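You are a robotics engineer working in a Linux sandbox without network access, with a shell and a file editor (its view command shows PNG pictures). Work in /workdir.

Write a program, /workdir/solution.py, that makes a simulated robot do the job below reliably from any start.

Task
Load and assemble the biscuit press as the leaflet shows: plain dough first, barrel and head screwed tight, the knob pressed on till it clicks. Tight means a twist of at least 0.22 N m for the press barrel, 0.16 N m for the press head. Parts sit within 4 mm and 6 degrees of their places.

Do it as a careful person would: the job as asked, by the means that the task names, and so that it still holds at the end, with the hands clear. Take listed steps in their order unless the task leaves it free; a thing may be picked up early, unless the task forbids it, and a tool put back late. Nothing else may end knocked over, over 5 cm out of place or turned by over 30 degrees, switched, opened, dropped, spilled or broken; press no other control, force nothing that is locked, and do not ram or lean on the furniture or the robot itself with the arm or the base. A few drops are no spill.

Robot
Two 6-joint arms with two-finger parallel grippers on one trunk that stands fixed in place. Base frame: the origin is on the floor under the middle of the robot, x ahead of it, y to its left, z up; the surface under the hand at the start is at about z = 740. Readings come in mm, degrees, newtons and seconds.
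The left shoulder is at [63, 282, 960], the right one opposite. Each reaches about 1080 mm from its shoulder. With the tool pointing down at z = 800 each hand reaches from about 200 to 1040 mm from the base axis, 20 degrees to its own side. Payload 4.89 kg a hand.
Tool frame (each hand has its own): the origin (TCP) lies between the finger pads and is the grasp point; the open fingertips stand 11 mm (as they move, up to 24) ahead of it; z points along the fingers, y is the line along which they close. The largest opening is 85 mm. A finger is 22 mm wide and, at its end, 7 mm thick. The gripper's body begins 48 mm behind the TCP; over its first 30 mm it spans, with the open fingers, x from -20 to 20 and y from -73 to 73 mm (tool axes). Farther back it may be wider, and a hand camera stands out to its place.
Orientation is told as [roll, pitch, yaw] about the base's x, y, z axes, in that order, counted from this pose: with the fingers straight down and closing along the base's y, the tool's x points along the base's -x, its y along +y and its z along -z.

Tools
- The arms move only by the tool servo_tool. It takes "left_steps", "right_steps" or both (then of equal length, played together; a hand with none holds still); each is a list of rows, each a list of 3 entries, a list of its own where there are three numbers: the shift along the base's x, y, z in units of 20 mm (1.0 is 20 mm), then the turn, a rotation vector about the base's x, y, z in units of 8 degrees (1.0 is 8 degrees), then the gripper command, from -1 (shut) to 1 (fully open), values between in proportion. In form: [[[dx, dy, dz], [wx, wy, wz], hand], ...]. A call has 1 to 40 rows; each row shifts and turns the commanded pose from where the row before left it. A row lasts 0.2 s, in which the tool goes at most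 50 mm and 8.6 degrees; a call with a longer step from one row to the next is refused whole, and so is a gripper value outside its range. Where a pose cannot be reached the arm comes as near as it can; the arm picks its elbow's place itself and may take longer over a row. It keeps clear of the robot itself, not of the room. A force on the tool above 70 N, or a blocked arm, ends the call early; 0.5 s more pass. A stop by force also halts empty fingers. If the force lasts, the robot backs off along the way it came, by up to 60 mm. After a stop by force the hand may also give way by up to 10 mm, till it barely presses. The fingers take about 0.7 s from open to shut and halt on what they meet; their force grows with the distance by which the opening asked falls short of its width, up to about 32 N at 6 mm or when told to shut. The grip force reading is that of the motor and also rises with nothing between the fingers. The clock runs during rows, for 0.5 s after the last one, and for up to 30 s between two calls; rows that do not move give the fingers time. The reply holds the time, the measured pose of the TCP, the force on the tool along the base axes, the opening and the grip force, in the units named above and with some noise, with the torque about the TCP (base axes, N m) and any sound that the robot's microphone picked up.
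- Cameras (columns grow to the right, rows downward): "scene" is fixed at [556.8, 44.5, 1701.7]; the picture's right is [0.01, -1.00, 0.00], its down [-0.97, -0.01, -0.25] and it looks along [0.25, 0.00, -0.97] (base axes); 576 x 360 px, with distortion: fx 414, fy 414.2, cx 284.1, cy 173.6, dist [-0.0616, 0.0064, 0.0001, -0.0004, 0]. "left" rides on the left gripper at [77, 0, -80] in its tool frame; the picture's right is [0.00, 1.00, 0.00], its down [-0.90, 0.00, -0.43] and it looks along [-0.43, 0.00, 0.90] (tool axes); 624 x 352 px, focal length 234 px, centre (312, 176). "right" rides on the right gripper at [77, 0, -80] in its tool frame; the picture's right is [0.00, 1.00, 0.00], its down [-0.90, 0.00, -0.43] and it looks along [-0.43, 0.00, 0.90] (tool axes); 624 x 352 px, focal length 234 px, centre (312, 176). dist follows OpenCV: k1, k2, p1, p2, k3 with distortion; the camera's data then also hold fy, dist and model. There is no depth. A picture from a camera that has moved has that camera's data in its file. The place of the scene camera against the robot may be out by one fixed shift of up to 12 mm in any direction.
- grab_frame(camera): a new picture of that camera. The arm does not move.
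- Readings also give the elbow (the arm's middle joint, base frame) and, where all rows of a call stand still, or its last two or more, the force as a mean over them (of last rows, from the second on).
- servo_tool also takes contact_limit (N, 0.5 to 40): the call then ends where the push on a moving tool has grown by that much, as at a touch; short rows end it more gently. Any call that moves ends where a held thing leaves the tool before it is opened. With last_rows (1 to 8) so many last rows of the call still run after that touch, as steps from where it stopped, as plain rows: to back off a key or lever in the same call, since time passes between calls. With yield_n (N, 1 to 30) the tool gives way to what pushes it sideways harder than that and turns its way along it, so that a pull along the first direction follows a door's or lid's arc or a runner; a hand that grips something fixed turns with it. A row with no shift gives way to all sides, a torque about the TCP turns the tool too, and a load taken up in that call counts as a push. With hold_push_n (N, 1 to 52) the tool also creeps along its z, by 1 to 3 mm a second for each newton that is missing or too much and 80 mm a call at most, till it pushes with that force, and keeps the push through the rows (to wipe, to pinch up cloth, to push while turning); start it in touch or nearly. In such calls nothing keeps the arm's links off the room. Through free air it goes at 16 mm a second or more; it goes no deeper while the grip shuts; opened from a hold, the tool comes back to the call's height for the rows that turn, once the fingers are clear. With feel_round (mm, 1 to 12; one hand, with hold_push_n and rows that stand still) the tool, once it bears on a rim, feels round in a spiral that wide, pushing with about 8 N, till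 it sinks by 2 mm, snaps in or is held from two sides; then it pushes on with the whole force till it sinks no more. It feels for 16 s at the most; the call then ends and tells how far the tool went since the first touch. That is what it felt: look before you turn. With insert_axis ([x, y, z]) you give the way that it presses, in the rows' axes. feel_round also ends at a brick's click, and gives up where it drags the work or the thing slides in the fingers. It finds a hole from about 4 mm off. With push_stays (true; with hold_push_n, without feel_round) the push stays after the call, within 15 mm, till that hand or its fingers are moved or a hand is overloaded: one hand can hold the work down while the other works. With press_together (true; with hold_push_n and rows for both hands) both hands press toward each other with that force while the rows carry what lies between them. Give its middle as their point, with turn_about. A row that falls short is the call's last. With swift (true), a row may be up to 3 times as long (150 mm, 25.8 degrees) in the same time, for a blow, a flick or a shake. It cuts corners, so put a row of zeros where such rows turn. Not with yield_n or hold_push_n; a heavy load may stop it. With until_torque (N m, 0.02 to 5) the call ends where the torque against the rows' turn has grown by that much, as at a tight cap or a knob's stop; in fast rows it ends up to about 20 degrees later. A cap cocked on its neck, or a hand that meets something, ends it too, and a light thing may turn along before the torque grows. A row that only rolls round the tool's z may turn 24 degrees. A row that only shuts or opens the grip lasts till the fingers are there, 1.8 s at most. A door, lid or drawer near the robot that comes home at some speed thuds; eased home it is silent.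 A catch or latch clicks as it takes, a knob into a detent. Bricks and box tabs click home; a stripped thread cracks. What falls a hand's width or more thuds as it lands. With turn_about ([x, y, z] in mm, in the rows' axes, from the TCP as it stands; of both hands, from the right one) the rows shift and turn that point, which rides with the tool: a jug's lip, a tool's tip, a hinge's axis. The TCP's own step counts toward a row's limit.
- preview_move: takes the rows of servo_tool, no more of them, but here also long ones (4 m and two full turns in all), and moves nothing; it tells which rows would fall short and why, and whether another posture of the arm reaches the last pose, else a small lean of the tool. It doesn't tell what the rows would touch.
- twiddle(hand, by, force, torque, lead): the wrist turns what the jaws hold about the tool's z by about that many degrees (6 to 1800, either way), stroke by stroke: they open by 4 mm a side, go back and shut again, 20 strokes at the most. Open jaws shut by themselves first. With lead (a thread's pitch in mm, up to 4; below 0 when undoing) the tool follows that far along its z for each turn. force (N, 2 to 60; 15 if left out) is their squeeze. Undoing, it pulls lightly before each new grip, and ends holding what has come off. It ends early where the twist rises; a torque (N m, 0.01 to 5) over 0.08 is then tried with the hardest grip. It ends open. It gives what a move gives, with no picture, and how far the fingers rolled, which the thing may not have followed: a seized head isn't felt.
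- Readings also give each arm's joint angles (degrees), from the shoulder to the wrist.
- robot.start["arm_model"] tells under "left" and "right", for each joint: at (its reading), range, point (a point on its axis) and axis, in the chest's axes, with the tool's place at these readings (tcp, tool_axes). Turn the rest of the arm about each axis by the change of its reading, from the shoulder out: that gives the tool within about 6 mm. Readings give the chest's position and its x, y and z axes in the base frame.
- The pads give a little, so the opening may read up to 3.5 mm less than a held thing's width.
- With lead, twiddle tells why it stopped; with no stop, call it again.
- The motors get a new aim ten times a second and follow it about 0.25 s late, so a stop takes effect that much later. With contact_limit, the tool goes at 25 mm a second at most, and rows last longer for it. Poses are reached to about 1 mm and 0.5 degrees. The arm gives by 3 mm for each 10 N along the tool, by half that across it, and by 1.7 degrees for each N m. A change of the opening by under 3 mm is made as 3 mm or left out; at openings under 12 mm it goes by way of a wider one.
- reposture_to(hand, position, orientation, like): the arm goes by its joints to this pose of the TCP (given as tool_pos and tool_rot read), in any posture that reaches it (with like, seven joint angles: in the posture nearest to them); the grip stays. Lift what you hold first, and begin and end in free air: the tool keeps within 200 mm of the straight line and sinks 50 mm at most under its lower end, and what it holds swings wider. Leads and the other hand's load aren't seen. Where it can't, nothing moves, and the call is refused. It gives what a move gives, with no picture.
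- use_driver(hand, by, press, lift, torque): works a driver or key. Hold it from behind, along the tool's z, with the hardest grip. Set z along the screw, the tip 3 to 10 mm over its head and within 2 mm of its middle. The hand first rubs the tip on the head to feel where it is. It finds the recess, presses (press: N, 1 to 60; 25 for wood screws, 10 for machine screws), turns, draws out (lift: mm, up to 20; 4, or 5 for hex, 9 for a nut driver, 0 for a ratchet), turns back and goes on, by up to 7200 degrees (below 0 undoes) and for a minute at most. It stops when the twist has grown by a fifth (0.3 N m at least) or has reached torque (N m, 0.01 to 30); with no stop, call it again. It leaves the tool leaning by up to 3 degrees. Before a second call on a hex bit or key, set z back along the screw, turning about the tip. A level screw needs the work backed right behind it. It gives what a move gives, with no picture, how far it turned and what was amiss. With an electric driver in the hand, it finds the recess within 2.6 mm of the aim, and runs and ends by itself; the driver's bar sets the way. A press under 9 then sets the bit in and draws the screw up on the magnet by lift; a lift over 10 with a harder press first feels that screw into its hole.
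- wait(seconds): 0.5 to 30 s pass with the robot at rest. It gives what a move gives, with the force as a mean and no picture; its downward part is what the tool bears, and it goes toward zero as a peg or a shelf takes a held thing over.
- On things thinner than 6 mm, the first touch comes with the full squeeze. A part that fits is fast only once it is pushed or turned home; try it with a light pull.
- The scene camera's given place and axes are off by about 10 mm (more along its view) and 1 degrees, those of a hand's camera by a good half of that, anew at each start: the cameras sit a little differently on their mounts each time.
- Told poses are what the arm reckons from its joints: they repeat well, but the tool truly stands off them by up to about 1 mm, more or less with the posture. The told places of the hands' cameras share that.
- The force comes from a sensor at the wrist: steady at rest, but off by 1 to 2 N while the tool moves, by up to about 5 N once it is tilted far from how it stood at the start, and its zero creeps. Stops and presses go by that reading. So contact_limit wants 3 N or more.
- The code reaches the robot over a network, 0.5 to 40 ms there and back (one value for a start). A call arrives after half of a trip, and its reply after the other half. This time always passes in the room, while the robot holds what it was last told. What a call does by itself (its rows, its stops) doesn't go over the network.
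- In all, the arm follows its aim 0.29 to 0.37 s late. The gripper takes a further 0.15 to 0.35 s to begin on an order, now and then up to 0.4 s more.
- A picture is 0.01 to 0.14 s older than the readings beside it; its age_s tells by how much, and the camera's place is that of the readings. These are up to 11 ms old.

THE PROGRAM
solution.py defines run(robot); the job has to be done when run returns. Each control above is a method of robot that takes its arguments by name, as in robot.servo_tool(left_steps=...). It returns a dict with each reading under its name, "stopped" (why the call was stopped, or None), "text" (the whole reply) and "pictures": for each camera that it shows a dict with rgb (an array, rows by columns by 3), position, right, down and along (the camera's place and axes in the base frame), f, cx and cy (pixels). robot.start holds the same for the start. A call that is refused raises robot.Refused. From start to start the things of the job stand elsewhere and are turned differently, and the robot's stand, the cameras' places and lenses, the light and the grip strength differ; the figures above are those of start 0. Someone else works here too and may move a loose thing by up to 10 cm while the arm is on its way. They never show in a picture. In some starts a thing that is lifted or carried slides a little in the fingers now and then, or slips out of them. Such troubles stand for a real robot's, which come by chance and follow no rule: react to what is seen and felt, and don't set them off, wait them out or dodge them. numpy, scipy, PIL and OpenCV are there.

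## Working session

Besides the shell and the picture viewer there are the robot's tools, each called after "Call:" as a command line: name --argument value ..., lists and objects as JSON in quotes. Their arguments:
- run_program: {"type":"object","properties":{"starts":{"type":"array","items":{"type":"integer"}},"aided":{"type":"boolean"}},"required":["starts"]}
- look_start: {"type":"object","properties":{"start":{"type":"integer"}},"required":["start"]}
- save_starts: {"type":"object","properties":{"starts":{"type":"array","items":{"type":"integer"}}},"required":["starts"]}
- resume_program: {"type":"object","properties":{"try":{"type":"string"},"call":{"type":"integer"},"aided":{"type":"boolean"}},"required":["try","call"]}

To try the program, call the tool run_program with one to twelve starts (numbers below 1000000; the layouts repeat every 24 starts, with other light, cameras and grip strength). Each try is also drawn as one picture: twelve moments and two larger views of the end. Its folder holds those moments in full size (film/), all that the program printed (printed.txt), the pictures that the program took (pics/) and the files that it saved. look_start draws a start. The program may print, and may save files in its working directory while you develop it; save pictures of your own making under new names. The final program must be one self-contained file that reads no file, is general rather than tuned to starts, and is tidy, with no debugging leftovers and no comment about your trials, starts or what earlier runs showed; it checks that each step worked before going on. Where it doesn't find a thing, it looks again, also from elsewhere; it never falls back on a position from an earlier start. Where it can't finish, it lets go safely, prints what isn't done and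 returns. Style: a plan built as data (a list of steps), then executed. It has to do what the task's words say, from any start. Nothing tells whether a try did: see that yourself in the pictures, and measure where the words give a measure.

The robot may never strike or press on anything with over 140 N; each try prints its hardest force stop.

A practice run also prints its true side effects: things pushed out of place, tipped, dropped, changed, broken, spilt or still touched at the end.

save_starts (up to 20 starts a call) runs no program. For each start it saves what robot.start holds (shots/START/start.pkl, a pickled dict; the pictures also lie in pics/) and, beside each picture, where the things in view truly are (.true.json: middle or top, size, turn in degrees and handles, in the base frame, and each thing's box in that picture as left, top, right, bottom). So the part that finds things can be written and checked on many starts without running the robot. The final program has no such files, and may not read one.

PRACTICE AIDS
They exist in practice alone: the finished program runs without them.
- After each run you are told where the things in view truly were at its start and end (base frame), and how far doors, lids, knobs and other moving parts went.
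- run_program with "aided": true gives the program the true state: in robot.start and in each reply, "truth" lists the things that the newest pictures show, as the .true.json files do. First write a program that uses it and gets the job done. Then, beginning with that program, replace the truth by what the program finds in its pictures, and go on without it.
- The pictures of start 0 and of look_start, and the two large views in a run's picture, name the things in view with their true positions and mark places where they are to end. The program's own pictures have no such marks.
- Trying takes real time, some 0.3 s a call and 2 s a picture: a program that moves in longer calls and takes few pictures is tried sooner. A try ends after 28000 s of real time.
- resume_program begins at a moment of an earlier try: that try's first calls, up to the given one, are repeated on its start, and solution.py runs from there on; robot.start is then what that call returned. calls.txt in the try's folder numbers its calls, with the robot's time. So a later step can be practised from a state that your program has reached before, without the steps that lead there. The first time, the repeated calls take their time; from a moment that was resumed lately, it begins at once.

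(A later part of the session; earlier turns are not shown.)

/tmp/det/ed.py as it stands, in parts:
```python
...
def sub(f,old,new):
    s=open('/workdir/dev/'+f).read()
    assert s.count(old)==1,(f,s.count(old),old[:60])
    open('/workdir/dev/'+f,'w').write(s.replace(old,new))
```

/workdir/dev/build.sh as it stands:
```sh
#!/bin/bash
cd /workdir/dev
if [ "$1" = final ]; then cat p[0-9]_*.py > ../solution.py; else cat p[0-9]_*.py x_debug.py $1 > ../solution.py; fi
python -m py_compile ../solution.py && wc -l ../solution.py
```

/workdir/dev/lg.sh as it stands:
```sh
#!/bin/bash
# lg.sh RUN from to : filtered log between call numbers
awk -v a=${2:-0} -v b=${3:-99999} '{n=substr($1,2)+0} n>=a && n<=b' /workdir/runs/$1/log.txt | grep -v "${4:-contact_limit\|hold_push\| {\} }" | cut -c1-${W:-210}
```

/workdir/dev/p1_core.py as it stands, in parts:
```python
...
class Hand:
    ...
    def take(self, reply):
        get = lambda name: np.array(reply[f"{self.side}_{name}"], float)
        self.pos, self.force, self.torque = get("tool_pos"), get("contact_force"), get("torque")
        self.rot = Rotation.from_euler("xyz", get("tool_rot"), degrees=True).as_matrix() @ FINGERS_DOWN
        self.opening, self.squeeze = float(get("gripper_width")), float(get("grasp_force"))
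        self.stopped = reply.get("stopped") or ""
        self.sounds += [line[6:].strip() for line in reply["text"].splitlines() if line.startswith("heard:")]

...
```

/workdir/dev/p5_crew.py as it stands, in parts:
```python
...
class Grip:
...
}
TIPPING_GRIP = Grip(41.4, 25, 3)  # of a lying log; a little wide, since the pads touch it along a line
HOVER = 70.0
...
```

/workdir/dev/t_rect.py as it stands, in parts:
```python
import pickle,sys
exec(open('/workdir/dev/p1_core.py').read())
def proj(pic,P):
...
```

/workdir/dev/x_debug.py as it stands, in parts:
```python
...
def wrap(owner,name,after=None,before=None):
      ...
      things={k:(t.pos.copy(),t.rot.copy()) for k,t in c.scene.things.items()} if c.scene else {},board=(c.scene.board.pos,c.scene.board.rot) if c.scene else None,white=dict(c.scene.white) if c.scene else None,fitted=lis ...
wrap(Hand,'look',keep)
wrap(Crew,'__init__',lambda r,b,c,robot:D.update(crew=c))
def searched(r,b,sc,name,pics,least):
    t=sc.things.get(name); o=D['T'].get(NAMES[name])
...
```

Call:
run_program --starts '[16,64,88,136]' --aided true

```text
start 16: the program ran to its end; ended at 981 s after 714 calls; force stops 0; side effects: none; picture: runs/088_start16/film.png
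truly, at the start (base frame, mm): biscuit press foot middle [833.0, 12.0, 765.0], turned 94.0 degrees; star disc middle [832.0, 237.0, 793.0], turned -90.0 degrees; plain dough log middle [681.0, -32.0, 769.0], turned 32.0 degrees; cocoa dough log middle [885.0, -299.0, 759.0], turned -160.0 degrees; press piston middle [757.0, -266.0, 760.0], turned -120.0 degrees; press rod middle [832.0, 167.0, 813.0], turned -90.0 degrees; press barrel middle [752.0, 117.0, 802.0], turned -90.0 degrees; press head middle [915.0, 110.0, 765.0], turned 12.0 degrees; press knob middle [858.0, -199.0, 764.0], turned -145.0 degrees; beech holder middle [832.0, 207.0, 772.0], turned -90.0 degrees; green prep board middle [791.0, 47.0, 746.0], turned -90.0 degrees
truly, at the end (base frame, mm): biscuit press foot middle [833.0, 12.0, 765.0], turned 94.0 degrees; star disc middle [832.0, 237.0, 793.0], turned -90.0 degrees; plain dough log middle [752.0, -100.0, 769.0], turned 72.0 degrees; cocoa dough log middle [885.0, -336.0, 757.0], turned -101.0 degrees; press piston middle [757.0, -266.0, 760.0], turned -120.0 degrees; press rod middle [832.0, 167.0, 813.0], turned -90.0 degrees; press barrel middle [752.0, 117.0, 802.0], turned -90.0 degrees; press head middle [915.0, 110.0, 765.0], turned 12.0 degrees; press knob middle [858.0, -200.0, 764.0], turned -145.0 degrees
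truly, parts that move: door lever turns from 0 (shut) to 40 (open) degrees: -0 at the start, -0 to -0 on the way, -0 at the end
[('cocoa', 93, True, 180), ('plain', 93, True, 93), ('plain', 93, True, 180), ('cocoa', 93, True, 180)]

start 64: the program ran to its end; ended at 785 s after 565 calls; force stops 0; side effects: none; picture: runs/088_start64/film.png
truly, at the start (base frame, mm): biscuit press foot middle [833.0, 12.0, 765.0], turned 94.0 degrees; star disc middle [832.0, 237.0, 793.0], turned -90.0 degrees; plain dough log middle [681.0, -32.0, 769.0], turned 32.0 degrees; cocoa dough log middle [885.0, -299.0, 759.0], turned -160.0 degrees; press piston middle [757.0, -266.0, 760.0], turned -120.0 degrees; press rod middle [832.0, 167.0, 813.0], turned -90.0 degrees; press barrel middle [752.0, 117.0, 802.0], turned -90.0 degrees; press head middle [915.0, 110.0, 765.0], turned 12.0 degrees; press knob middle [858.0, -199.0, 764.0], turned -145.0 degrees; beech holder middle [832.0, 207.0, 772.0], turned -90.0 degrees
truly, at the end (base frame, mm): biscuit press foot middle [833.0, 12.0, 765.0], turned 94.0 degrees; star disc middle [832.0, 237.0, 793.0], turned -90.0 degrees; plain dough log middle [666.0, -19.0, 771.0], turned 49.0 degrees; cocoa dough log middle [885.0, -335.0, 757.0], turned -99.0 degrees; press piston middle [757.0, -266.0, 760.0], turned -120.0 degrees; press rod middle [832.0, 167.0, 813.0], turned -90.0 degrees; press barrel middle [752.0, 117.0, 802.0], turned -90.0 degrees; press head middle [915.0, 110.0, 765.0], turned 12.0 degrees; press knob middle [858.0, -199.0, 764.0], turned -145.0 degrees
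truly, parts that move: door lever turns from 0 (shut) to 40 (open) degrees: -0 at the start, -0 to -0 on the way, -0 at the end
[('cocoa', 93, True, 180), ('plain', 0, False, 0), ('plain', 93, True, 93), ('cocoa', 93, True, 180)]

start 88: the program ran to its end; ended at 739 s after 565 calls; force stops 0; side effects: none; picture: runs/088_start88/film.png
truly, at the start (base frame, mm): biscuit press foot middle [833.0, 12.0, 765.0], turned 94.0 degrees; star disc middle [832.0, 237.0, 793.0], turned -90.0 degrees; plain dough log middle [681.0, -32.0, 769.0], turned 32.0 degrees; cocoa dough log middle [885.0, -299.0, 759.0], turned -160.0 degrees; press piston middle [757.0, -266.0, 760.0], turned -120.0 degrees; press rod middle [832.0, 167.0, 813.0], turned -90.0 degrees; press barrel middle [752.0, 117.0, 802.0], turned -90.0 degrees; press head middle [915.0, 110.0, 765.0], turned 12.0 degrees; press knob middle [858.0, -199.0, 764.0], turned -145.0 degrees; beech holder middle [832.0, 207.0, 772.0], turned -90.0 degrees; green prep board middle [791.0, 47.0, 746.0], turned -90.0 degrees
truly, at the end (base frame, mm): biscuit press foot middle [833.0, 12.0, 765.0], turned 94.0 degrees; star disc middle [832.0, 237.0, 793.0], turned -90.0 degrees; plain dough log middle [662.0, -2.0, 771.0], turned 31.0 degrees; cocoa dough log middle [885.0, -335.0, 757.0], turned -99.0 degrees; press piston middle [757.0, -266.0, 760.0], turned -120.0 degrees; press rod middle [832.0, 167.0, 813.0], turned -90.0 degrees; press barrel middle [752.0, 117.0, 802.0], turned -90.0 degrees; press head middle [915.0, 110.0, 765.0], turned 12.0 degrees; press knob middle [858.0, -199.0, 764.0], turned -145.0 degrees
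truly, parts that move: door turns from 0 (shut) to 100 (open) degrees: 0 at the start, 0 to 0 on the way, 0 at the end
[('cocoa', 93, True, 180), ('plain', 93, True, 0), ('plain', 93, True, 93), ('cocoa', 93, True, 180)]

start 136: the program ran to its end; ended at 978 s after 741 calls; force stops 0; side effects: none; picture: runs/088_start136/film.png
truly, at the start (base frame, mm): biscuit press foot middle [833.0, 12.0, 765.0], turned 94.0 degrees; star disc middle [832.0, 237.0, 793.0], turned -90.0 degrees; plain dough log middle [681.0, -32.0, 769.0], turned 32.0 degrees; cocoa dough log middle [885.0, -299.0, 759.0], turned -160.0 degrees; press piston middle [757.0, -266.0, 760.0], turned -120.0 degrees; press rod middle [832.0, 167.0, 813.0], turned -90.0 degrees; press barrel middle [752.0, 117.0, 802.0], turned -90.0 degrees; press head middle [915.0, 110.0, 765.0], turned 12.0 degrees; press knob middle [858.0, -199.0, 764.0], turned -145.0 degrees; beech holder middle [832.0, 207.0, 772.0], turned -90.0 degrees; green prep board middle [791.0, 47.0, 746.0], turned -90.0 degrees
truly, at the end (base frame, mm): biscuit press foot middle [833.0, 12.0, 765.0], turned 94.0 degrees; star disc middle [832.0, 237.0, 793.0], turned -90.0 degrees; plain dough log middle [700.0, -138.0, 769.0], turned 24.0 degrees; cocoa dough log middle [866.0, -409.0, 758.0], turned 67.0 degrees; press piston middle [757.0, -266.0, 760.0], turned -120.0 degrees; press rod middle [832.0, 167.0, 813.0], turned -90.0 degrees; press barrel middle [752.0, 117.0, 802.0], turned -90.0 degrees; press head middle [915.0, 110.0, 765.0], turned 12.0 degrees; press knob middle [858.0, -199.0, 764.0], turned -145.0 degrees
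[('cocoa', 93, True, 180), ('plain', 93, True, 180), ('plain', 180, False, 180), ('cocoa', 93, True, 0)]
```

```bash
cd /workdir; for s in 16 64 88; do echo "=== $s"; W=170 dev/lg.sh 088_start$s 0 99999 'search\|survey\|contact_limit' | cut -c1-150| awk '/pick plain/{p=1} /pick cocoa/{p=0} p' | tail -n +5; done
```

```text
=== 16
[192 t304] pick plain right [690.76, -44.11, 785.54] yaw -44 slant 45 lean -45.0 open 57.4 cost 47.42
[198 t311] preset 36.55 36.5
[239 t363] preset 36.15 36.0
[302 t443] preset 36.8 36.5
[333 t484] preset 38.1 37.9
[361 t518] wedge None 38.1 38.4 1.3
[378 t534] tipped plain True
[382 t539]   truth moved plain dough log [709.0, -64.0, 771.0] [723.0, -73.0, 771.0] 93
[401 t575] pick plain right [707.77, -57.62, 785.57] yaw -45 slant 44 lean -45.0 open 57.4 cost 47.43
[425 t605] preset 36.15 36.0
[446 t632] preset 36.55 36.5
[474 t664] preset 37.4 37.2
[524 t730] preset 37.7 37.7
[550 t761] wedge None 37.7 37.7 0.5
[567 t778] tipped plain True
[571 t783]   truth moved plain dough log [725.0, -75.0, 771.0] [752.0, -100.0, 769.0] 180
=== 64
[220 t345] pick plain right [713.37, -65.88, 794.08] yaw 135 slant 30 lean 30.0 open 56.6 cost 33.77
[235 t363] preset 35.55 35.1
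[263 t395] wedge None 35.55 35.7 1.5
[284 t420]   truth moved plain dough log [705.0, -60.0, 769.0] [680.0, -35.0, 771.0] 93
[289 t432] pick plain right [694.87, -49.67, 785.65] yaw -45 slant 45 lean 45.0 open 57.4 cost 47.62
[295 t438] preset 36.55 36.5
[356 t514] preset 35.95 35.7
[379 t541] preset 37.4 37.1
[403 t570] wedge None 37.4 38.3 2.3
[420 t586] tipped plain True
[424 t591]   truth moved plain dough log [676.0, -33.0, 770.0] [666.0, -19.0, 771.0] 93
=== 88
[202 t294] pick plain right [711.38, -82.1, 785.42] yaw -60 slant 45 lean 45.0 open 57.4 cost 47.73
[208 t302] preset 36.55 36.5
[230 t328] wedge None 36.55 36.8 1.1
[247 t343] tipped plain True
[251 t346]   truth moved plain dough log [700.0, -63.0, 771.0] [680.0, -26.0, 769.0] 0
[270 t382] pick plain right [686.35, -36.87, 791.12] yaw -60 slant 45 lean -45.0 open 56.6 cost 47.58
[285 t399] preset 35.55 35.2
[313 t430] wedge None 35.55 35.5 1.4
[334 t449]   truth moved plain dough log [678.0, -26.0, 769.0] [660.0, 6.0, 771.0] 93
[341 t464] pick plain right [650.3, 25.3, 785.28] yaw -62 slant 45 lean -45.0 open 57.4 cost 47.97
[347 t470] preset 36.55 36.5
[375 t501] wedge None 36.55 36.5 0.7
[392 t516] tipped plain True
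[396 t521]   truth moved plain dough log [661.0, 5.0, 771.0] [662.0, -2.0, 771.0] 93
```

```bash
cd /workdir/dev; python - <<'E'
from ed import sub
sub('p5_crew.py','Grip(41.4, 25, 3)','Grip(41.4, 22, 5)')
sub('p1_core.py','''        self.opening, self.squeeze = float(get("gripper_width")), float(get("grasp_force"))''','''        self.opening = float(get("gripper_width"))''')
sub('x_debug.py',"wrap(Hand,'look',keep)\n","wrap(Hand,'look',keep)\nwrap(Hand,'take',lambda r,b,h,rep:setattr(h,'squeeze',float(rep[h.side+'_grasp_force'])))\n")
E
cat x_stress.py; (python dry.py -q 0:24 120:216 240:336 > /tmp/dry2.txt 2>&1 &) ; cat p3_vision.py p4_finding.py
```

```text
# stress harness: the test itself opens the fingers once per part somewhere along the carry
_go=Hand.go; ST=dict(rng=None,left={},done=set())
def go_(h,pos,rot,stride=25.0):
    if ST['rng'] is None: ST['rng']=np.random.default_rng(int(abs(h.robot.start['left_tool_pos'][0]*977+h.robot.start['right_tool_pos'][1]*131+h.robot.start['pictures']['left']['rgb'].sum())))
    rng=ST['rng']
    if h.hold and h.hold.thing.name not in ST['done'] and not D.get('calm'):
        n=h.hold.thing.name
        left=ST['left'].setdefault(n,rng.uniform(20,420) if rng.random()<STRESS.get(n,0.5) else 1e9)
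        d=norm(pos-h.pos)
        if d>left:
            path=h.route((h.pos,h.rot),(pos,rot),8); k=max(1,int((len(path[0])-1)*left/d)); _go(h,path[0][k],path[1][k],stride)
            ST['done'].add(n); a=h.asked; log('## DROP',n,h.load.middle,round(h.load.tilt)); h.grip(h.hold.width+10); h.rest(3); h.grip(a); h.rest(3); h.check_hold()
        ST['left'][n]=left-d
    _go(h,pos,rot,stride)
Hand.go=go_
wrap(G,'free_hands',lambda *a:D.update(calm=False),lambda c:D.update(calm=True))
STRESS=dict(disc=0.8,rod=0.8,foot=0.3)


# -------------------------------------------------------------------------------------- seeing

class Picture:
    """One picture of a hand's camera, which follows later corrections of that camera's place."""

    def __init__(self, data, hand):
        self.hand, self.rgb = hand, data["rgb"]
        self.focal, self.centre = data["f"], np.array([data["cx"], data["cy"]]) - 0.5
        self.told_axes = np.array([data["right"], data["down"], data["along"]], float)
        self.tool_pos, self.tool_rot = hand.pos.copy(), self.told_axes.T @ hand.lens_axes
        self.told_eye = self.tool_pos + self.tool_rot @ LENS_PLACE
        red, green, blue = np.moveaxis(cv2.GaussianBlur(self.rgb.astype(np.float32), (0, 0), 0.6), -1, 0)
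        self.tones = np.dstack([(red + green + blue) / 3, red - green, 0.7 * (blue - green)])
        self.open = np.ones(self.rgb.shape[:2], np.uint8)  # not covered by the hand's own fingers
        for low, high in hand_blocks(hand.opening)[:8]:
            corners = np.array([[x, y, z] for x in (low[0], high[0]) for y in (low[1], high[1])
                                for z in (max(low[2], -62), high[2])])
            hull = cv2.convexHull(self.project(corners @ self.tool_rot.T + self.tool_pos).astype(np.int32))
            cv2.fillConvexPoly(self.open, hull, 0)
        self.open = cv2.erode(self.open, np.ones((5, 5), np.uint8), borderValue=0)
        self.odds, self.soft_grain = {}, None

    @property
    def eye(self):
        return self.told_eye + self.hand.lens_fix[:3] @ self.told_axes

    @property
    def axes(self):
        return self.told_axes @ turn(self.hand.lens_fix[3:] @ self.told_axes).T

    def project(self, points):
        local = (points - self.eye) @ self.axes.T
        return self.centre + self.focal * local[..., :2] / np.maximum(local[..., 2:], 1.0)

    def silhouette(self, thing, grow=0):
        mask = np.zeros(self.open.shape, np.uint8)
        rings = np.round(8 * self.project(thing.placed(thing.shape.rings))).astype(np.int32)
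        for band in np.concatenate([rings, np.roll(rings, 1, 0)], 1):
            cv2.fillConvexPoly(mask, cv2.convexHull(band), 1, shift=3)
        brush = np.ones((2 * abs(grow) + 1,) * 2, np.uint8)
        return (cv2.dilate if grow > 0 else cv2.erode)(mask, brush) > 0

    def on_plane(self, pixels, z):
        ray = np.concatenate([(pixels - self.centre) / self.focal, np.ones(pixels.shape[:-1] + (1,))], -1) @ self.axes
        return self.eye + ray * (z - self.eye[2]) / np.minimum(ray[..., 2:], -0.05)

    @staticmethod
    def sample(image, pixels):
        flat = pixels.reshape(len(pixels), -1, 2).astype(np.float32)
        return cv2.remap(image, flat, None, cv2.INTER_LINEAR).reshape(pixels.shape[:-1] + image.shape[2:])

    def edges(self, thing, others, reach):
        """Finds the thing's visible edges in the picture, at most reach pixels from where they are due."""
        shape, eye, axes = thing.shape, self.eye, self.axes
        facing = (shape.sides * ((eye - thing.pos) @ thing.rot - shape.points)[:, None]).sum(-1) > 0
        shown = (facing[:, 0] != facing[:, 1]) | (facing[:, 0] & shape.crease)
        points, spans = thing.placed(shape.points[shown]), shape.spans[shown] @ thing.rot.T
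        keep = self.sample(self.open, self.project(points)) > 0
        for other in [thing] + [o for o in others if o.name != thing.name]:
            keep[keep] = ~other.hides(points[keep], eye, -0.6 if other is thing else 0.5)
        if keep.sum() < 6:
            return None
        points, spans = points[keep], spans[keep]
        pixels, local = self.project(points), (points - eye) @ axes.T
        slope = (axes[:2] - (local[:, :2] / local[:, 2:])[..., None] * axes[2]) * (self.focal / local[:, 2, None, None])
        run = (slope @ spans[..., None])[..., 0]
        along = unit(run)
        across = along[:, ::-1] * [1, -1]
        steps = np.arange(-reach - 1, reach + 1.01, 0.5)
        grid = (pixels[:, None, None] + steps[:, None, None] * across[:, None, None]
                + np.array([-1.0, 0.0, 1.0])[:, None] * along[:, None, None])
        tones = self.sample(self.tones, grid)
        change = norm((tones[:, 2:] - tones[:, :-2]).mean(2))
        skew = norm(tones[:, 2:-2, 2] - tones[:, 2:-2, 0]) / 2
        middle = change[:, 1:-1]
        clear = np.maximum(middle ** 2 - 2.5 * skew ** 2, 0) / (middle ** 2 + 5.0 ** 2)
        clear *= (middle >= change[:, :-2]) & (middle >= change[:, 2:])
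        best, rows = (np.sqrt(middle * clear) * np.exp(-0.9 * (steps[2:-2] / reach) ** 2)).argmax(1), np.arange(len(points))
        before, top, after = (change[rows, best + k] for k in range(3))
        offset = steps[best + 2] + np.clip(0.25 * (after - before) / np.maximum(2 * top - before - after, 1e-3), -0.5, 0.5)
        strength = clear[rows, best]
        return Edges(points, (across[:, None] @ slope)[:, 0], across, offset, norm(run), strength)

    @staticmethod
    def grain(tones):
        """The direction of the edge at each pixel, as a doubled angle so that both its senses count alike."""
        dx, dy = cv2.Sobel(tones, -1, 1, 0), cv2.Sobel(tones, -1, 0, 1)
        return np.dstack([(dx ** 2 - dy ** 2).sum(-1), (2 * dx * dy).sum(-1)]) / ((dx ** 2 + dy ** 2).sum(-1) + 40.0 ** 2)[..., None]

    def sweep(self, thing, moves):
        """For each of many small moves of a thing, the length of its edges that the picture bears out."""
        edges = self.edges(thing, [], 1)
        if edges is None:
            return np.zeros(len(moves))
        if self.soft_grain is None:
            self.soft_grain = cv2.GaussianBlur(self.grain(self.tones), (0, 0), 1.2) * self.open[..., None]
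        x, y = edges.across[::3].T
        due = np.c_[x * x - y * y, 2 * x * y] * edges.length[::3, None] / (edges.length[::3].sum() + 10)
        return (self.sample(self.soft_grain, self.project(edges.points[::3] + moves[:, None])) * due).sum((1, 2))


@dataclass
class Edges:
    points: np.ndarray  # on the thing
    pull: np.ndarray  # pixels across the edge for each millimetre that a point moves
    across: np.ndarray  # the direction across the edge in the picture
    offset: np.ndarray  # pixels from where the edge is due to where it was found
    length: np.ndarray
    strength: np.ndarray

    def jacobian(self, pivot):
        return np.hstack([self.pull, np.radians(np.cross(self.points - pivot, self.pull))])

    @property
    def support(self):
        """How many pixels of edge are where they are due."""
        return (self.length * self.strength * np.exp(-0.5 * (self.offset / 0.8) ** 2)).sum()


def adjust(things, pictures, others, rule, reaches=(5, 3, 2, 1.5), hands=()):
    """Fits the things' poses, and the given hands' cameras, to the edges in the pictures.

    rule(thing) gives what else is known of a pose: rows and right-hand sides, in standard deviations.
    """
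    slots = {id(item): slice(6 * k, 6 * k + 6) for k, item in enumerate([*things, *hands])}
    size = 6 * len(slots)

    def spread(rows, item):
        wide = np.zeros((len(rows), size))
        wide[:, slots[id(item)]] = rows
        return wide

    lenses = {hand: hand.lens_fix for hand in hands}
    for reach in reaches:
        rows, offsets, weights = [np.zeros((0, size))], [[]], [[]]
        for picture in pictures:
            for thing in things:
                edges = picture.edges(thing, others, reach)
                if edges is None:
                    continue
                rows.append(spread(edges.jacobian(thing.middle), thing))
                if picture.hand in hands:
                    frame = np.kron(np.eye(2), picture.told_axes.T)
                    rows[-1] -= spread(edges.jacobian(picture.eye) @ frame, picture.hand)
                offsets.append(edges.offset)
                weights.append(edges.strength * np.minimum(edges.length, 5) / 2)
        rows, offsets, weights = np.vstack(rows), np.concatenate(offsets), np.concatenate(weights)
        known = [(spread(a, thing), b) for thing in things for a, b in [rule(thing)]]
        known += [(spread(hand.lens_trust, hand), hand.lens_trust @ (lenses[hand] - hand.lens_fix)) for hand in hands]
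        a, b = np.vstack([a for a, _ in known]), np.concatenate([b for _, b in known])
        step = np.zeros(size)
        for scale in np.geomspace(reach, max(0.35, reach / 5), 5):
            weighted = rows.T * weights / (1 + ((offsets - rows @ step) / scale) ** 2) ** 2
            doubt = np.linalg.inv(weighted @ rows + a.T @ a + 0.01 * np.eye(size))
            step = doubt @ (weighted @ offsets + a.T @ b)
        for thing in things:
            thing.nudge(*step[slots[id(thing)]].reshape(2, 3))
        for hand in hands:
            hand.lens_fix = hand.lens_fix + step[slots[id(hand)]]
    for hand in hands:  # neighbouring edge points err alike, so trust the result less than it claims
        hand.lens_trust = np.linalg.cholesky(np.linalg.inv(doubt[slots[id(hand)], slots[id(hand)]])).T / 3


def standing_at(z):
    """The rule for a thing that stands upright at a known height."""
    return lambda thing: (np.eye(6)[2:5] * 30, 30 * np.r_[z - thing.pos[2], swing(thing.axis, UP)[:2]])


def only_shifted(thing):
    """The rule for a thing that can only have moved sideways."""
    return np.eye(6)[2:] * 30, np.zeros(4)


# ------------------------------------------------------------------------------------- finding

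# The shades of each colour: mean, then spread, of log brightness, redness and yellowness.
COLOURS = {
    "marble": [(-0.15, 0.0, 0.0, 0.35, 0.015, 0.015)],
    "green": [(-0.75, -0.15, 0.10, 0.45, 0.025, 0.02)],
    "copper": [(-1.3, 0.32, 0.17, 0.45, 0.10, 0.04), (-0.7, 0.23, 0.16, 0.3, 0.045, 0.022),
               (-0.2, 0.15, 0.14, 0.3, 0.05, 0.025)],
    "yellow": [(0.0, 0.025, 0.10, 0.25, 0.015, 0.02), (-0.55, 0.04, 0.14, 0.35, 0.02, 0.025)],
    "brown": [(-1.4, 0.18, 0.07, 0.45, 0.06, 0.025), (-2.3, 0.10, 0.04, 0.3, 0.05, 0.025)],
    "white": [(0.1, -0.01, 0.0, 0.2, 0.012, 0.012), (-0.6, -0.01, 0.015, 0.35, 0.02, 0.02)],
    "steel": [(-0.1, -0.01, 0.0, 0.35, 0.015, 0.015), (-0.8, -0.05, 0.04, 0.5, 0.05, 0.03),
              (-1.8, -0.15, 0.11, 0.45, 0.06, 0.04)],
    "black": [(-1.65, 0.0, 0.0, 0.5, 0.025, 0.025)],
    "tan": [(-0.5, 0.10, 0.125, 0.33, 0.022, 0.02)],
}
SEARCH_ORDER = ["foot", "holder", "head", "plain", "cocoa", "knob", "barrel", "disc", "rod", "piston"]
IN_HOLDER = {"disc": (30.0, 40.0), "rod": (40.0, 6.0)}  # distance from its middle, height of the underside
TWO_ENDED = ("disc", "barrel", "plain", "cocoa")  # both ends look alike
TOP_GUESS = heading(-55) + 3 * UP  # until more is known, the end that points this way is taken for the top
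GOOD_MATCH, SURE_MATCH = 0.3, 0.6
MIRAGE = {"barrel": 0.1, "disc": 0.2, "rod": 0.33}  # what bare steel can gain from edges that are not its own
PROPPED = (70, 110, 155)  # tilts at which a thing may lie against another, or against the board's edge
LEANING = 27.0  # the tilt of a thing that stands half off the board
WORK_AREA = (195.0, 460.0)  # half its depth and width, around the board's middle
LEAFLET_FOOT, WALL = 168.0, 570.0  # ahead of and to the left of the board's middle
DOOR_LEVER = np.array([-350.0, 590.0, 280.0])  # from the board's middle


def find_board(pictures):
    """The board, roughly, from its green; None unless the pictures show all of it."""
    cell, origin = 4.0, np.array([200.0, -1000.0])
    seen = np.zeros((500, 300), np.uint8)
    ground = np.stack([*np.meshgrid(np.arange(300), np.arange(500)), np.zeros(seen.shape)], -1) * cell
    for picture in pictures:
        red, green, blue = np.moveaxis(cv2.GaussianBlur(picture.rgb.astype(np.float32), (0, 0), 1.0), -1, 0)
        mask = ((green > 1.25 * red + 4) & (green > 1.08 * blue + 2)).astype(np.uint8)
        seen |= picture.sample(mask, picture.project(ground + at_height(origin, BOARD_TOP)))
    count, labels, stats, _ = cv2.connectedComponentsWithStats(cv2.morphologyEx(seen, cv2.MORPH_OPEN, np.ones((3, 3))))
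    if count < 2:
        return None
    patch = np.argwhere(labels == 1 + stats[1:, cv2.CC_STAT_AREA].argmax())[:, ::-1] * cell + origin
    centre, size, angle = cv2.minAreaRect(patch.astype(np.float32))
    if norm(np.sort(size) - 2 * SHAPES["board"].stretch) > 60:
        return None
    return Thing("board", at_height(centre, TABLE_TOP), turn(((angle + 45) % 90 - 45) * UP))


def peaks(score, count, apart):
    score, found = score.copy(), []
    for _ in range(count):
        found.append(np.unravel_index(score.argmax(), score.shape))
        cv2.circle(score, (int(found[-1][1]), int(found[-1][0])), int(apart), -1e9, -1)
    return found


def best_of(pairs, count):
    return [item for _, item in sorted(pairs, key=lambda pair: -pair[0])[:count]]


class Scene:
    """What is known of the things on the table, and how to find them in pictures."""

    def __init__(self, board):
        self.board = board
        self.things = {}
        self.tops = dict.fromkeys(TWO_ENDED, TOP_GUESS)
        self.white = {}  # each camera's colour of the table top
        self.summit = None  # the middle of the top of the half-built press

    def floor(self, points, margin=-0.5):
        local = (points - self.board.pos) @ self.board.rot
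        return np.where((np.abs(local[..., :2]) < self.board.shape.stretch + margin).all(-1), BOARD_TOP, TABLE_TOP)

    def support(self, points):
        """The height of what a thing with these points rests on: the floor, or the holder if its middle is over that."""
        holder = self.things.get("holder")
        if holder is None:
            return self.floor(points)
        over = holder.distance(points.mean(-2, keepdims=True) * [1, 1, 0] + holder.middle[2] * UP) < 0
        return np.where(over, holder.pos[2] + holder.shape.height, self.floor(points))

    def gap(self, points, ignore, most):
        """Distance to the nearest thing, to the leaflet that leans behind the board, or to the wall and its door."""
< truncated lines 278-298 >
...SPREAD)
            adjust([board], pictures, [], standing_at(TABLE_TOP), (14, 10, 7, 5, 3, 2), hands)
            fits.append((self.outline(board, pictures), board, [(hand.lens_fix, hand.lens_trust) for hand in hands]))
        _, self.board, lenses = max(fits, key=lambda fit: fit[0])
        for hand, lens in zip(hands, lenses):
            hand.lens_fix, hand.lens_trust = lens
        strip = self.board.placed(np.array([[x, y * side, 0.0] for x in range(-140, 141, 10)
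                                            for y in range(315, 376, 10) for side in (-1, 1)]))
        for hand in hands:
            views = [(picture, picture.project(strip)) for picture in pictures if picture.hand is hand]
            shades = [picture.sample(picture.rgb, pixels)[picture.sample(picture.open, pixels) > 0] for picture, pixels in views]
            self.white[hand.side] = np.median(np.vstack(shades), 0).astype(np.float32)

    def odds(self, picture, colour):
        """For each pixel, the log odds that it shows this colour and not the bare board or table."""
        if not picture.odds:
            rgb = cv2.GaussianBlur(picture.rgb.astype(np.float32), (0, 0), 0.8) / self.white[picture.hand.side]
            total = rgb.sum(-1) + 0.15
            looks = np.dstack([np.log(total / 3.15), -np.diff(rgb) / total[..., None]])
            chance = {name: sum((1 + (((looks - shade[:3]) / shade[3:]) ** 2).sum(-1) / 6) ** -4.5 / shade[3:].prod()
                                for shade in np.float32(shades)) / len(shades) for name, shades in COLOURS.items()}
            bare = (chance["green"] * picture.silhouette(self.board, 3)
                    + chance["marble"] * ~picture.silhouette(self.board, -3)
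                    + 0.1 * (sum(chance.values()) - chance["steel"]) + 5)
            chance["steel"] += chance["white"] + 0.3 * chance["black"] + 0.4 * bare  # it mirrors what is around it
            picture.odds = {name: np.log(np.minimum(value / bare, 10) + 0.1) * picture.open for name, value in chance.items()}
        return picture.odds[colour]

    def tinted(self, picture, points, hues):
        """Whether the points have a hue in this range, from red at 0 to yellow at 90, however dark they are."""
        rgb = picture.sample(picture.rgb, picture.project(points)).mean(0) / self.white[picture.hand.side]
        tint = -np.diff(rgb) / rgb.sum()
        return norm(tint) > 0.04 and hues[0] < azimuth(tint) < hues[1]

    def unexplained(self, picture, name):
        """The odds for a thing's colour, but nothing where another known thing is seen."""
        odds = self.odds(picture, SHAPES[name].colour).copy()
        for other in self.others(name, *["holder"] * (name in IN_HOLDER)):
            odds[picture.silhouette(other, 1)] = 0
        return odds

    def seat_in_holder(self, thing):
        """The height of the thing's own seat in the holder, if it is there."""
        holder = self.things.get("holder")
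        if thing.name in IN_HOLDER and holder and thing.tilt < 20 and holder.distance(at_height(thing.pos, holder.middle[2])) < 0:
            seat = holder.pos[2] + IN_HOLDER[thing.name][1]
            return seat if abs(thing.pos[2] - seat) < 3 else None
        return None

    def resting(self, thing):
        """The rule for a thing that rests on what is below it."""
        seat = self.seat_in_holder(thing)
        if seat is not None:
            rows, sides = standing_at(seat)(thing)
            weight = np.array([1, 0.03, 0.03] if thing.name == "rod" else [1, 1, 1])
            return rows * weight[:, None], sides * weight
        if self.summit is not None and norm(thing.pos - self.summit) < 15:
            return standing_at(thing.pos[2])(thing)[0][1:], 30 * swing(thing.axis, UP)[:2]
        points = thing.placed(thing.shape.rings).reshape(-1, 3)
        floor = self.support(points)
        rest = min(thing.shape.rest_tilts, key=lambda tilt: abs(tilt - thing.tilt))
        apart = lambda: self.gap(np.vstack([points, thing.placed(thing.shape.skin)]), [thing.name], 9).min() > 6
        settled = abs(rest - thing.tilt) < 7 or (floor.min() == floor.max() and apart())
        if settled and rest in (0, 180):
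            level = swing(thing.axis, UP * np.sign(thing.axis[2]))[:2]
            return np.eye(6)[2:5] * 30, 30 * np.r_[floor.max() + thing.shape.height / 2 - thing.middle[2], level]
        lowest = (points[:, 2] - floor).argmin()
        rows = [np.r_[UP, np.radians(np.cross(points[lowest] - thing.middle, UP))], np.r_[0, 0, 0, unit(np.cross(UP, thing.axis))]]
        weight = np.array([5.0, 2.0 * settled])
        return rows * weight[:, None], weight * [floor[lowest] - points[lowest, 2], rest - thing.tilt]

    def odds_on(self, thing, pictures):
        """The odds of the thing's colour at the points of it that are in view; zero where another covers it."""
        views = [(picture, picture.project(thing.placed(thing.shape.skin))) for picture in pictures]
        return np.concatenate([[]] + [picture.sample(self.unexplained(picture, thing.name), pixels)[picture.sample(picture.open, pixels) > 0]
                                      for picture, pixels in views])

    def colour_share(self, thing, picture):
        """How much of what the picture should show of a thing has its colour."""
        odds = picture.sample(self.odds(picture, thing.shape.colour), picture.project(thing.placed(thing.shape.skin)))
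        return np.count_nonzero(odds > 0) / (np.count_nonzero(odds) + 1)

    def gone(self, thing, pictures):
        """Whether the pictures clearly show something else where the thing should be."""
        odds = self.odds_on(thing, [picture for picture in pictures if norm(picture.eye - thing.middle) < 300])
        return np.count_nonzero(odds) > 70 and np.count_nonzero(odds > 0) < 0.12 * np.count_nonzero(odds)

    def outline(self, thing, pictures):
        """The share of a thing's edges that are where they are due."""
        found = [edges for picture in pictures for edges in [picture.edges(thing, [self.board, *self.others()], 2)] if edges]
        return sum(edges.support for edges in found) / (sum(edges.length.sum() for edges in found) + 20)

    def match(self, thing, pictures):
        """How well the pictures bear out a pose, by edges and by colour: about 1 at best."""
        odds = self.odds_on(thing, pictures)
        shown = np.count_nonzero(odds)
        return self.outline(thing, pictures) * (1 + 0.35 * odds.sum() / (shown + 20)) * min(1, 3 * shown / (len(odds) + 1))

    def fit(self, thing, pictures, reaches=(5, 3, 2, 1.5)):
        adjust([thing], pictures, [self.board, *self.others()], self.resting, reaches)
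        if thing.axis @ self.tops.get(thing.name, STILL) < 0:
            thing.flip()
        return self.match(thing, pictures)

    def ground(self, cell):
        """A grid over the part of the table where things may be."""
        x, y = np.meshgrid(*[np.arange(-half, half, cell) for half in WORK_AREA])
        return self.board.placed(np.stack([x, y, 0 * x], -1))

    def spots(self, name):
        """A grid of the places where a thing can stand wholly on the board."""
        spots = self.ground(12.0).reshape(-1, 3) + (BOARD_TOP - TABLE_TOP) * UP
        return spots[self.floor(spots, margin=-SHAPES[name].radius - 10) == BOARD_TOP]

    def room(self, name, spots):
        """The gap that a thing at these spots would leave to each of the others."""
        column = spots + np.multiply.outer((2, 20, 40), UP)[:, None]
        return {other.name: other.distance(column).min(0) - SHAPES[name].radius for other in self.others(name)}

    def leads(self, name, pictures):
        """The odds of a thing's colour as a function of points, and the (spot, tilt) pairs that are worth trying."""
        shape, odds = SHAPES[name], [self.unexplained(picture, name) for picture in pictures]
        colour_at = lambda points: sum(p.sample(image, p.project(points)) for p, image in zip(pictures, odds))
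        ground = self.ground(3.0)
        ground[..., 2] = self.floor(ground) + min(shape.radius, shape.height / 2)
        score = cv2.GaussianBlur(np.maximum(colour_at(ground), 0), (0, 0), shape.extent / 8)
        leads = []
        for spot in [ground[peak] for peak in peaks(score, 3, shape.extent / 2.5)]:
            propped = self.gap(spot[None], [name], 99)[0] < shape.extent or self.floor(spot, shape.extent) > self.floor(spot, -shape.extent)
            tilts = [0] if name == "holder" else [LEANING, *shape.rest_tilts, *PROPPED * int(propped)]
            leads += [(spot, tilt) for tilt in tilts if tilt <= 90 or name not in TWO_ENDED]
        return colour_at, leads

    def by_colour(self, name, pictures):
        """Likely poses: resting poses around the spots of the thing's colour, tuned to cover it."""
        shape, random, found = SHAPES[name], np.random.default_rng(0), []
        colour_at, leads = self.leads(name, pictures)
        for spot, tilt in leads:
            tries = np.c_[np.tile(spot[:2], (12, 1)), np.arange(12) * 30]
            for spread in (1, 0.6, 0.3, 0.15):
                tries = np.repeat(tries, 10, 0)
                tries += spread * random.normal(size=tries.shape) * [shape.extent / 3, shape.extent / 3, 25]
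                rots = turn(tries[:, 2:] * UP) @ turn([0, tilt, 0])
                points = (shape.skin - UP * shape.height / 2) @ rots.transpose(0, 2, 1) + (tries * [1, 1, 0])[:, None]
                height = (self.support(points) - points[..., 2]).max(1)
                merit = colour_at(points + height[:, None, None] * UP).mean(1)
                best = np.argsort(-merit)[:12]
                tries = tries[best]
            middle, rot = at_height(tries[0], height[best[0]]), rots[best[0]]
            found.append((merit[best[0]], Thing(name, middle - rot[:, 2] * shape.height / 2, rot)))
        return best_of(found, 5)

    def by_outline(self, name, pictures):
        """Likely poses by their edges: resting at the spots of the thing's colour, leaning off the board, or on the holder."""
        shape, (depth, width), found = SHAPES[name], self.board.shape.stretch, []
        shifts = np.array(list(product(np.arange(-24, 25, 3.0), np.arange(-24, 25, 3.0), [0])))
        tries = [(spot, tilt, yaw) for spot, tilt in self.leads(name, pictures)[1] for yaw in range(0, 360, 15 if tilt % 180 else 360)]
        for yaw, out, along in ((0, depth, width), (90, width, depth), (180, depth, width), (270, width, depth)):
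            tries += [(self.board.placed(out * heading(yaw) + aside * heading(yaw + 90) + 20 * UP), LEANING, yaw)
                      for aside in np.arange(-along, along + 40, 45)]
        if name in IN_HOLDER and "holder" in self.things:
            tries += [(self.things["holder"].placed(np.array([along, 0, 35])), tilt, yaw) for along in (-45, 0, 45)
                      for tilt in (0 if name == "disc" else 90, 16) for yaw in range(0, 360, 15 if tilt else 360)]
        for spot, tilt, yaw in tries:
            thing = Thing(name, STILL, self.board.rot @ turn(yaw * UP) @ turn([0, tilt, 0]))
            thing.nudge(spot - thing.middle)
            hull = thing.placed(shape.hull[::2]) + shifts[:, None]
            moves = shifts + (self.support(hull) - hull[..., 2]).max(1)[:, None] * UP
            showing = [picture for picture in pictures if picture.sample(picture.open, picture.project(spot[None]))[0]]
            nearest = sorted(showing, key=lambda picture: norm(picture.eye - spot))[:4]
            merit = sum((picture.sweep(thing, moves) for picture in nearest), np.zeros(len(moves)))
            thing.nudge(moves[merit.argmax()])
            found.append((merit.max(), thing))
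        return best_of(found, 8)

    def by_rims(self, name, pictures, cell=1.5):
        """Likely upright poses, from round edges of the right size at the right heights."""
        profile, ground, found = SHAPES[name].profile, self.ground(cell), []
        rims = profile[(profile[:, 1] > np.roll(profile[:, 1], 1)) & (profile[:, 0] > np.roll(profile[:, 0], -1))]
        offsets = np.mgrid[-33:34, -33:34][::-1].astype(np.float32) * cell
        distance = np.hypot(*offsets) + 1e-3
        for floor in (BOARD_TOP, TABLE_TOP):
            score = 0
            for radius, height in rims:
                tensor = 0
                for picture in pictures:
                    pixels = picture.project(ground + (floor - TABLE_TOP + height) * UP)
                    grain = picture.grain(picture.sample(picture.tones, pixels))
                    tensor = tensor + np.moveaxis(grain, -1, 0) * picture.sample(picture.open, pixels)
                ring = np.exp(-((distance - radius) / cell) ** 2)
                kernels = np.stack([offsets[0] ** 2 - offsets[1] ** 2, 2 * offsets[0] * offsets[1]]) * ring / distance ** 2
                score = score + sum(cv2.filter2D(part, -1, kernel) for part, kernel in zip(tensor, kernels)) / ring.sum()
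            found += [Thing(name, at_height(ground[spot], floor)) for spot in peaks(score, 3, 15)]
        return found

    def raised(self, name, pictures):
        """Likely poses off the board: in the holder, or on top of the press for a part that has slipped there."""
        if name in IN_HOLDER and "holder" in self.things:
            along, height = IN_HOLDER[name]
            return [Thing(name, self.things["holder"].placed(np.array([side * along, 0, height]))) for side in (-1, 1)]
        if name in ("barrel", "head", "knob") and self.summit is not None:
            return [Thing(name, self.summit - sunk * UP) for sunk in (2, 10)]
        return []

    def search(self, name, pictures, least):
        """Looks for a thing that is not among the known ones, and adds it if it matches at least so well."""
        solid, random = self.others(*["holder"] * (name in IN_HOLDER)), np.random.default_rng(0)
        best, best_match = None, 0.0

        def consider(thing):
            nonlocal best, best_match
            match = self.fit(thing, pictures) - MIRAGE.get(name, 0) * (name != "rod" or thing.tilt > 20)
            if (match > best_match and (np.abs((thing.middle - self.board.pos) @ self.board.rot)[:2] < WORK_AREA).all()
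                    and all(other.distance(thing.placed(thing.shape.skin)).min() > -3 for other in solid)):
                best, best_match = thing, match

        for source in (self.raised, self.by_colour, self.by_rims, self.by_outline):
            for thing in source(name, pictures):
                consider(thing)
            for _ in range(10):  # a fit can catch on a wrong edge nearby
                if 0.12 < best_match < 0.8:
                    thing = best.copy()
                    thing.nudge(random.normal(size=3) * [3.5, 3.5, 0], random.normal() * 7 * UP)
                    consider(thing)
            if best_match > SURE_MATCH:
                break
        if best_match > least:
            self.things[name] = best
```

```bash
cd /workdir/dev; ./build.sh x_stress.py
```

```text
2173 ../solution.py
```

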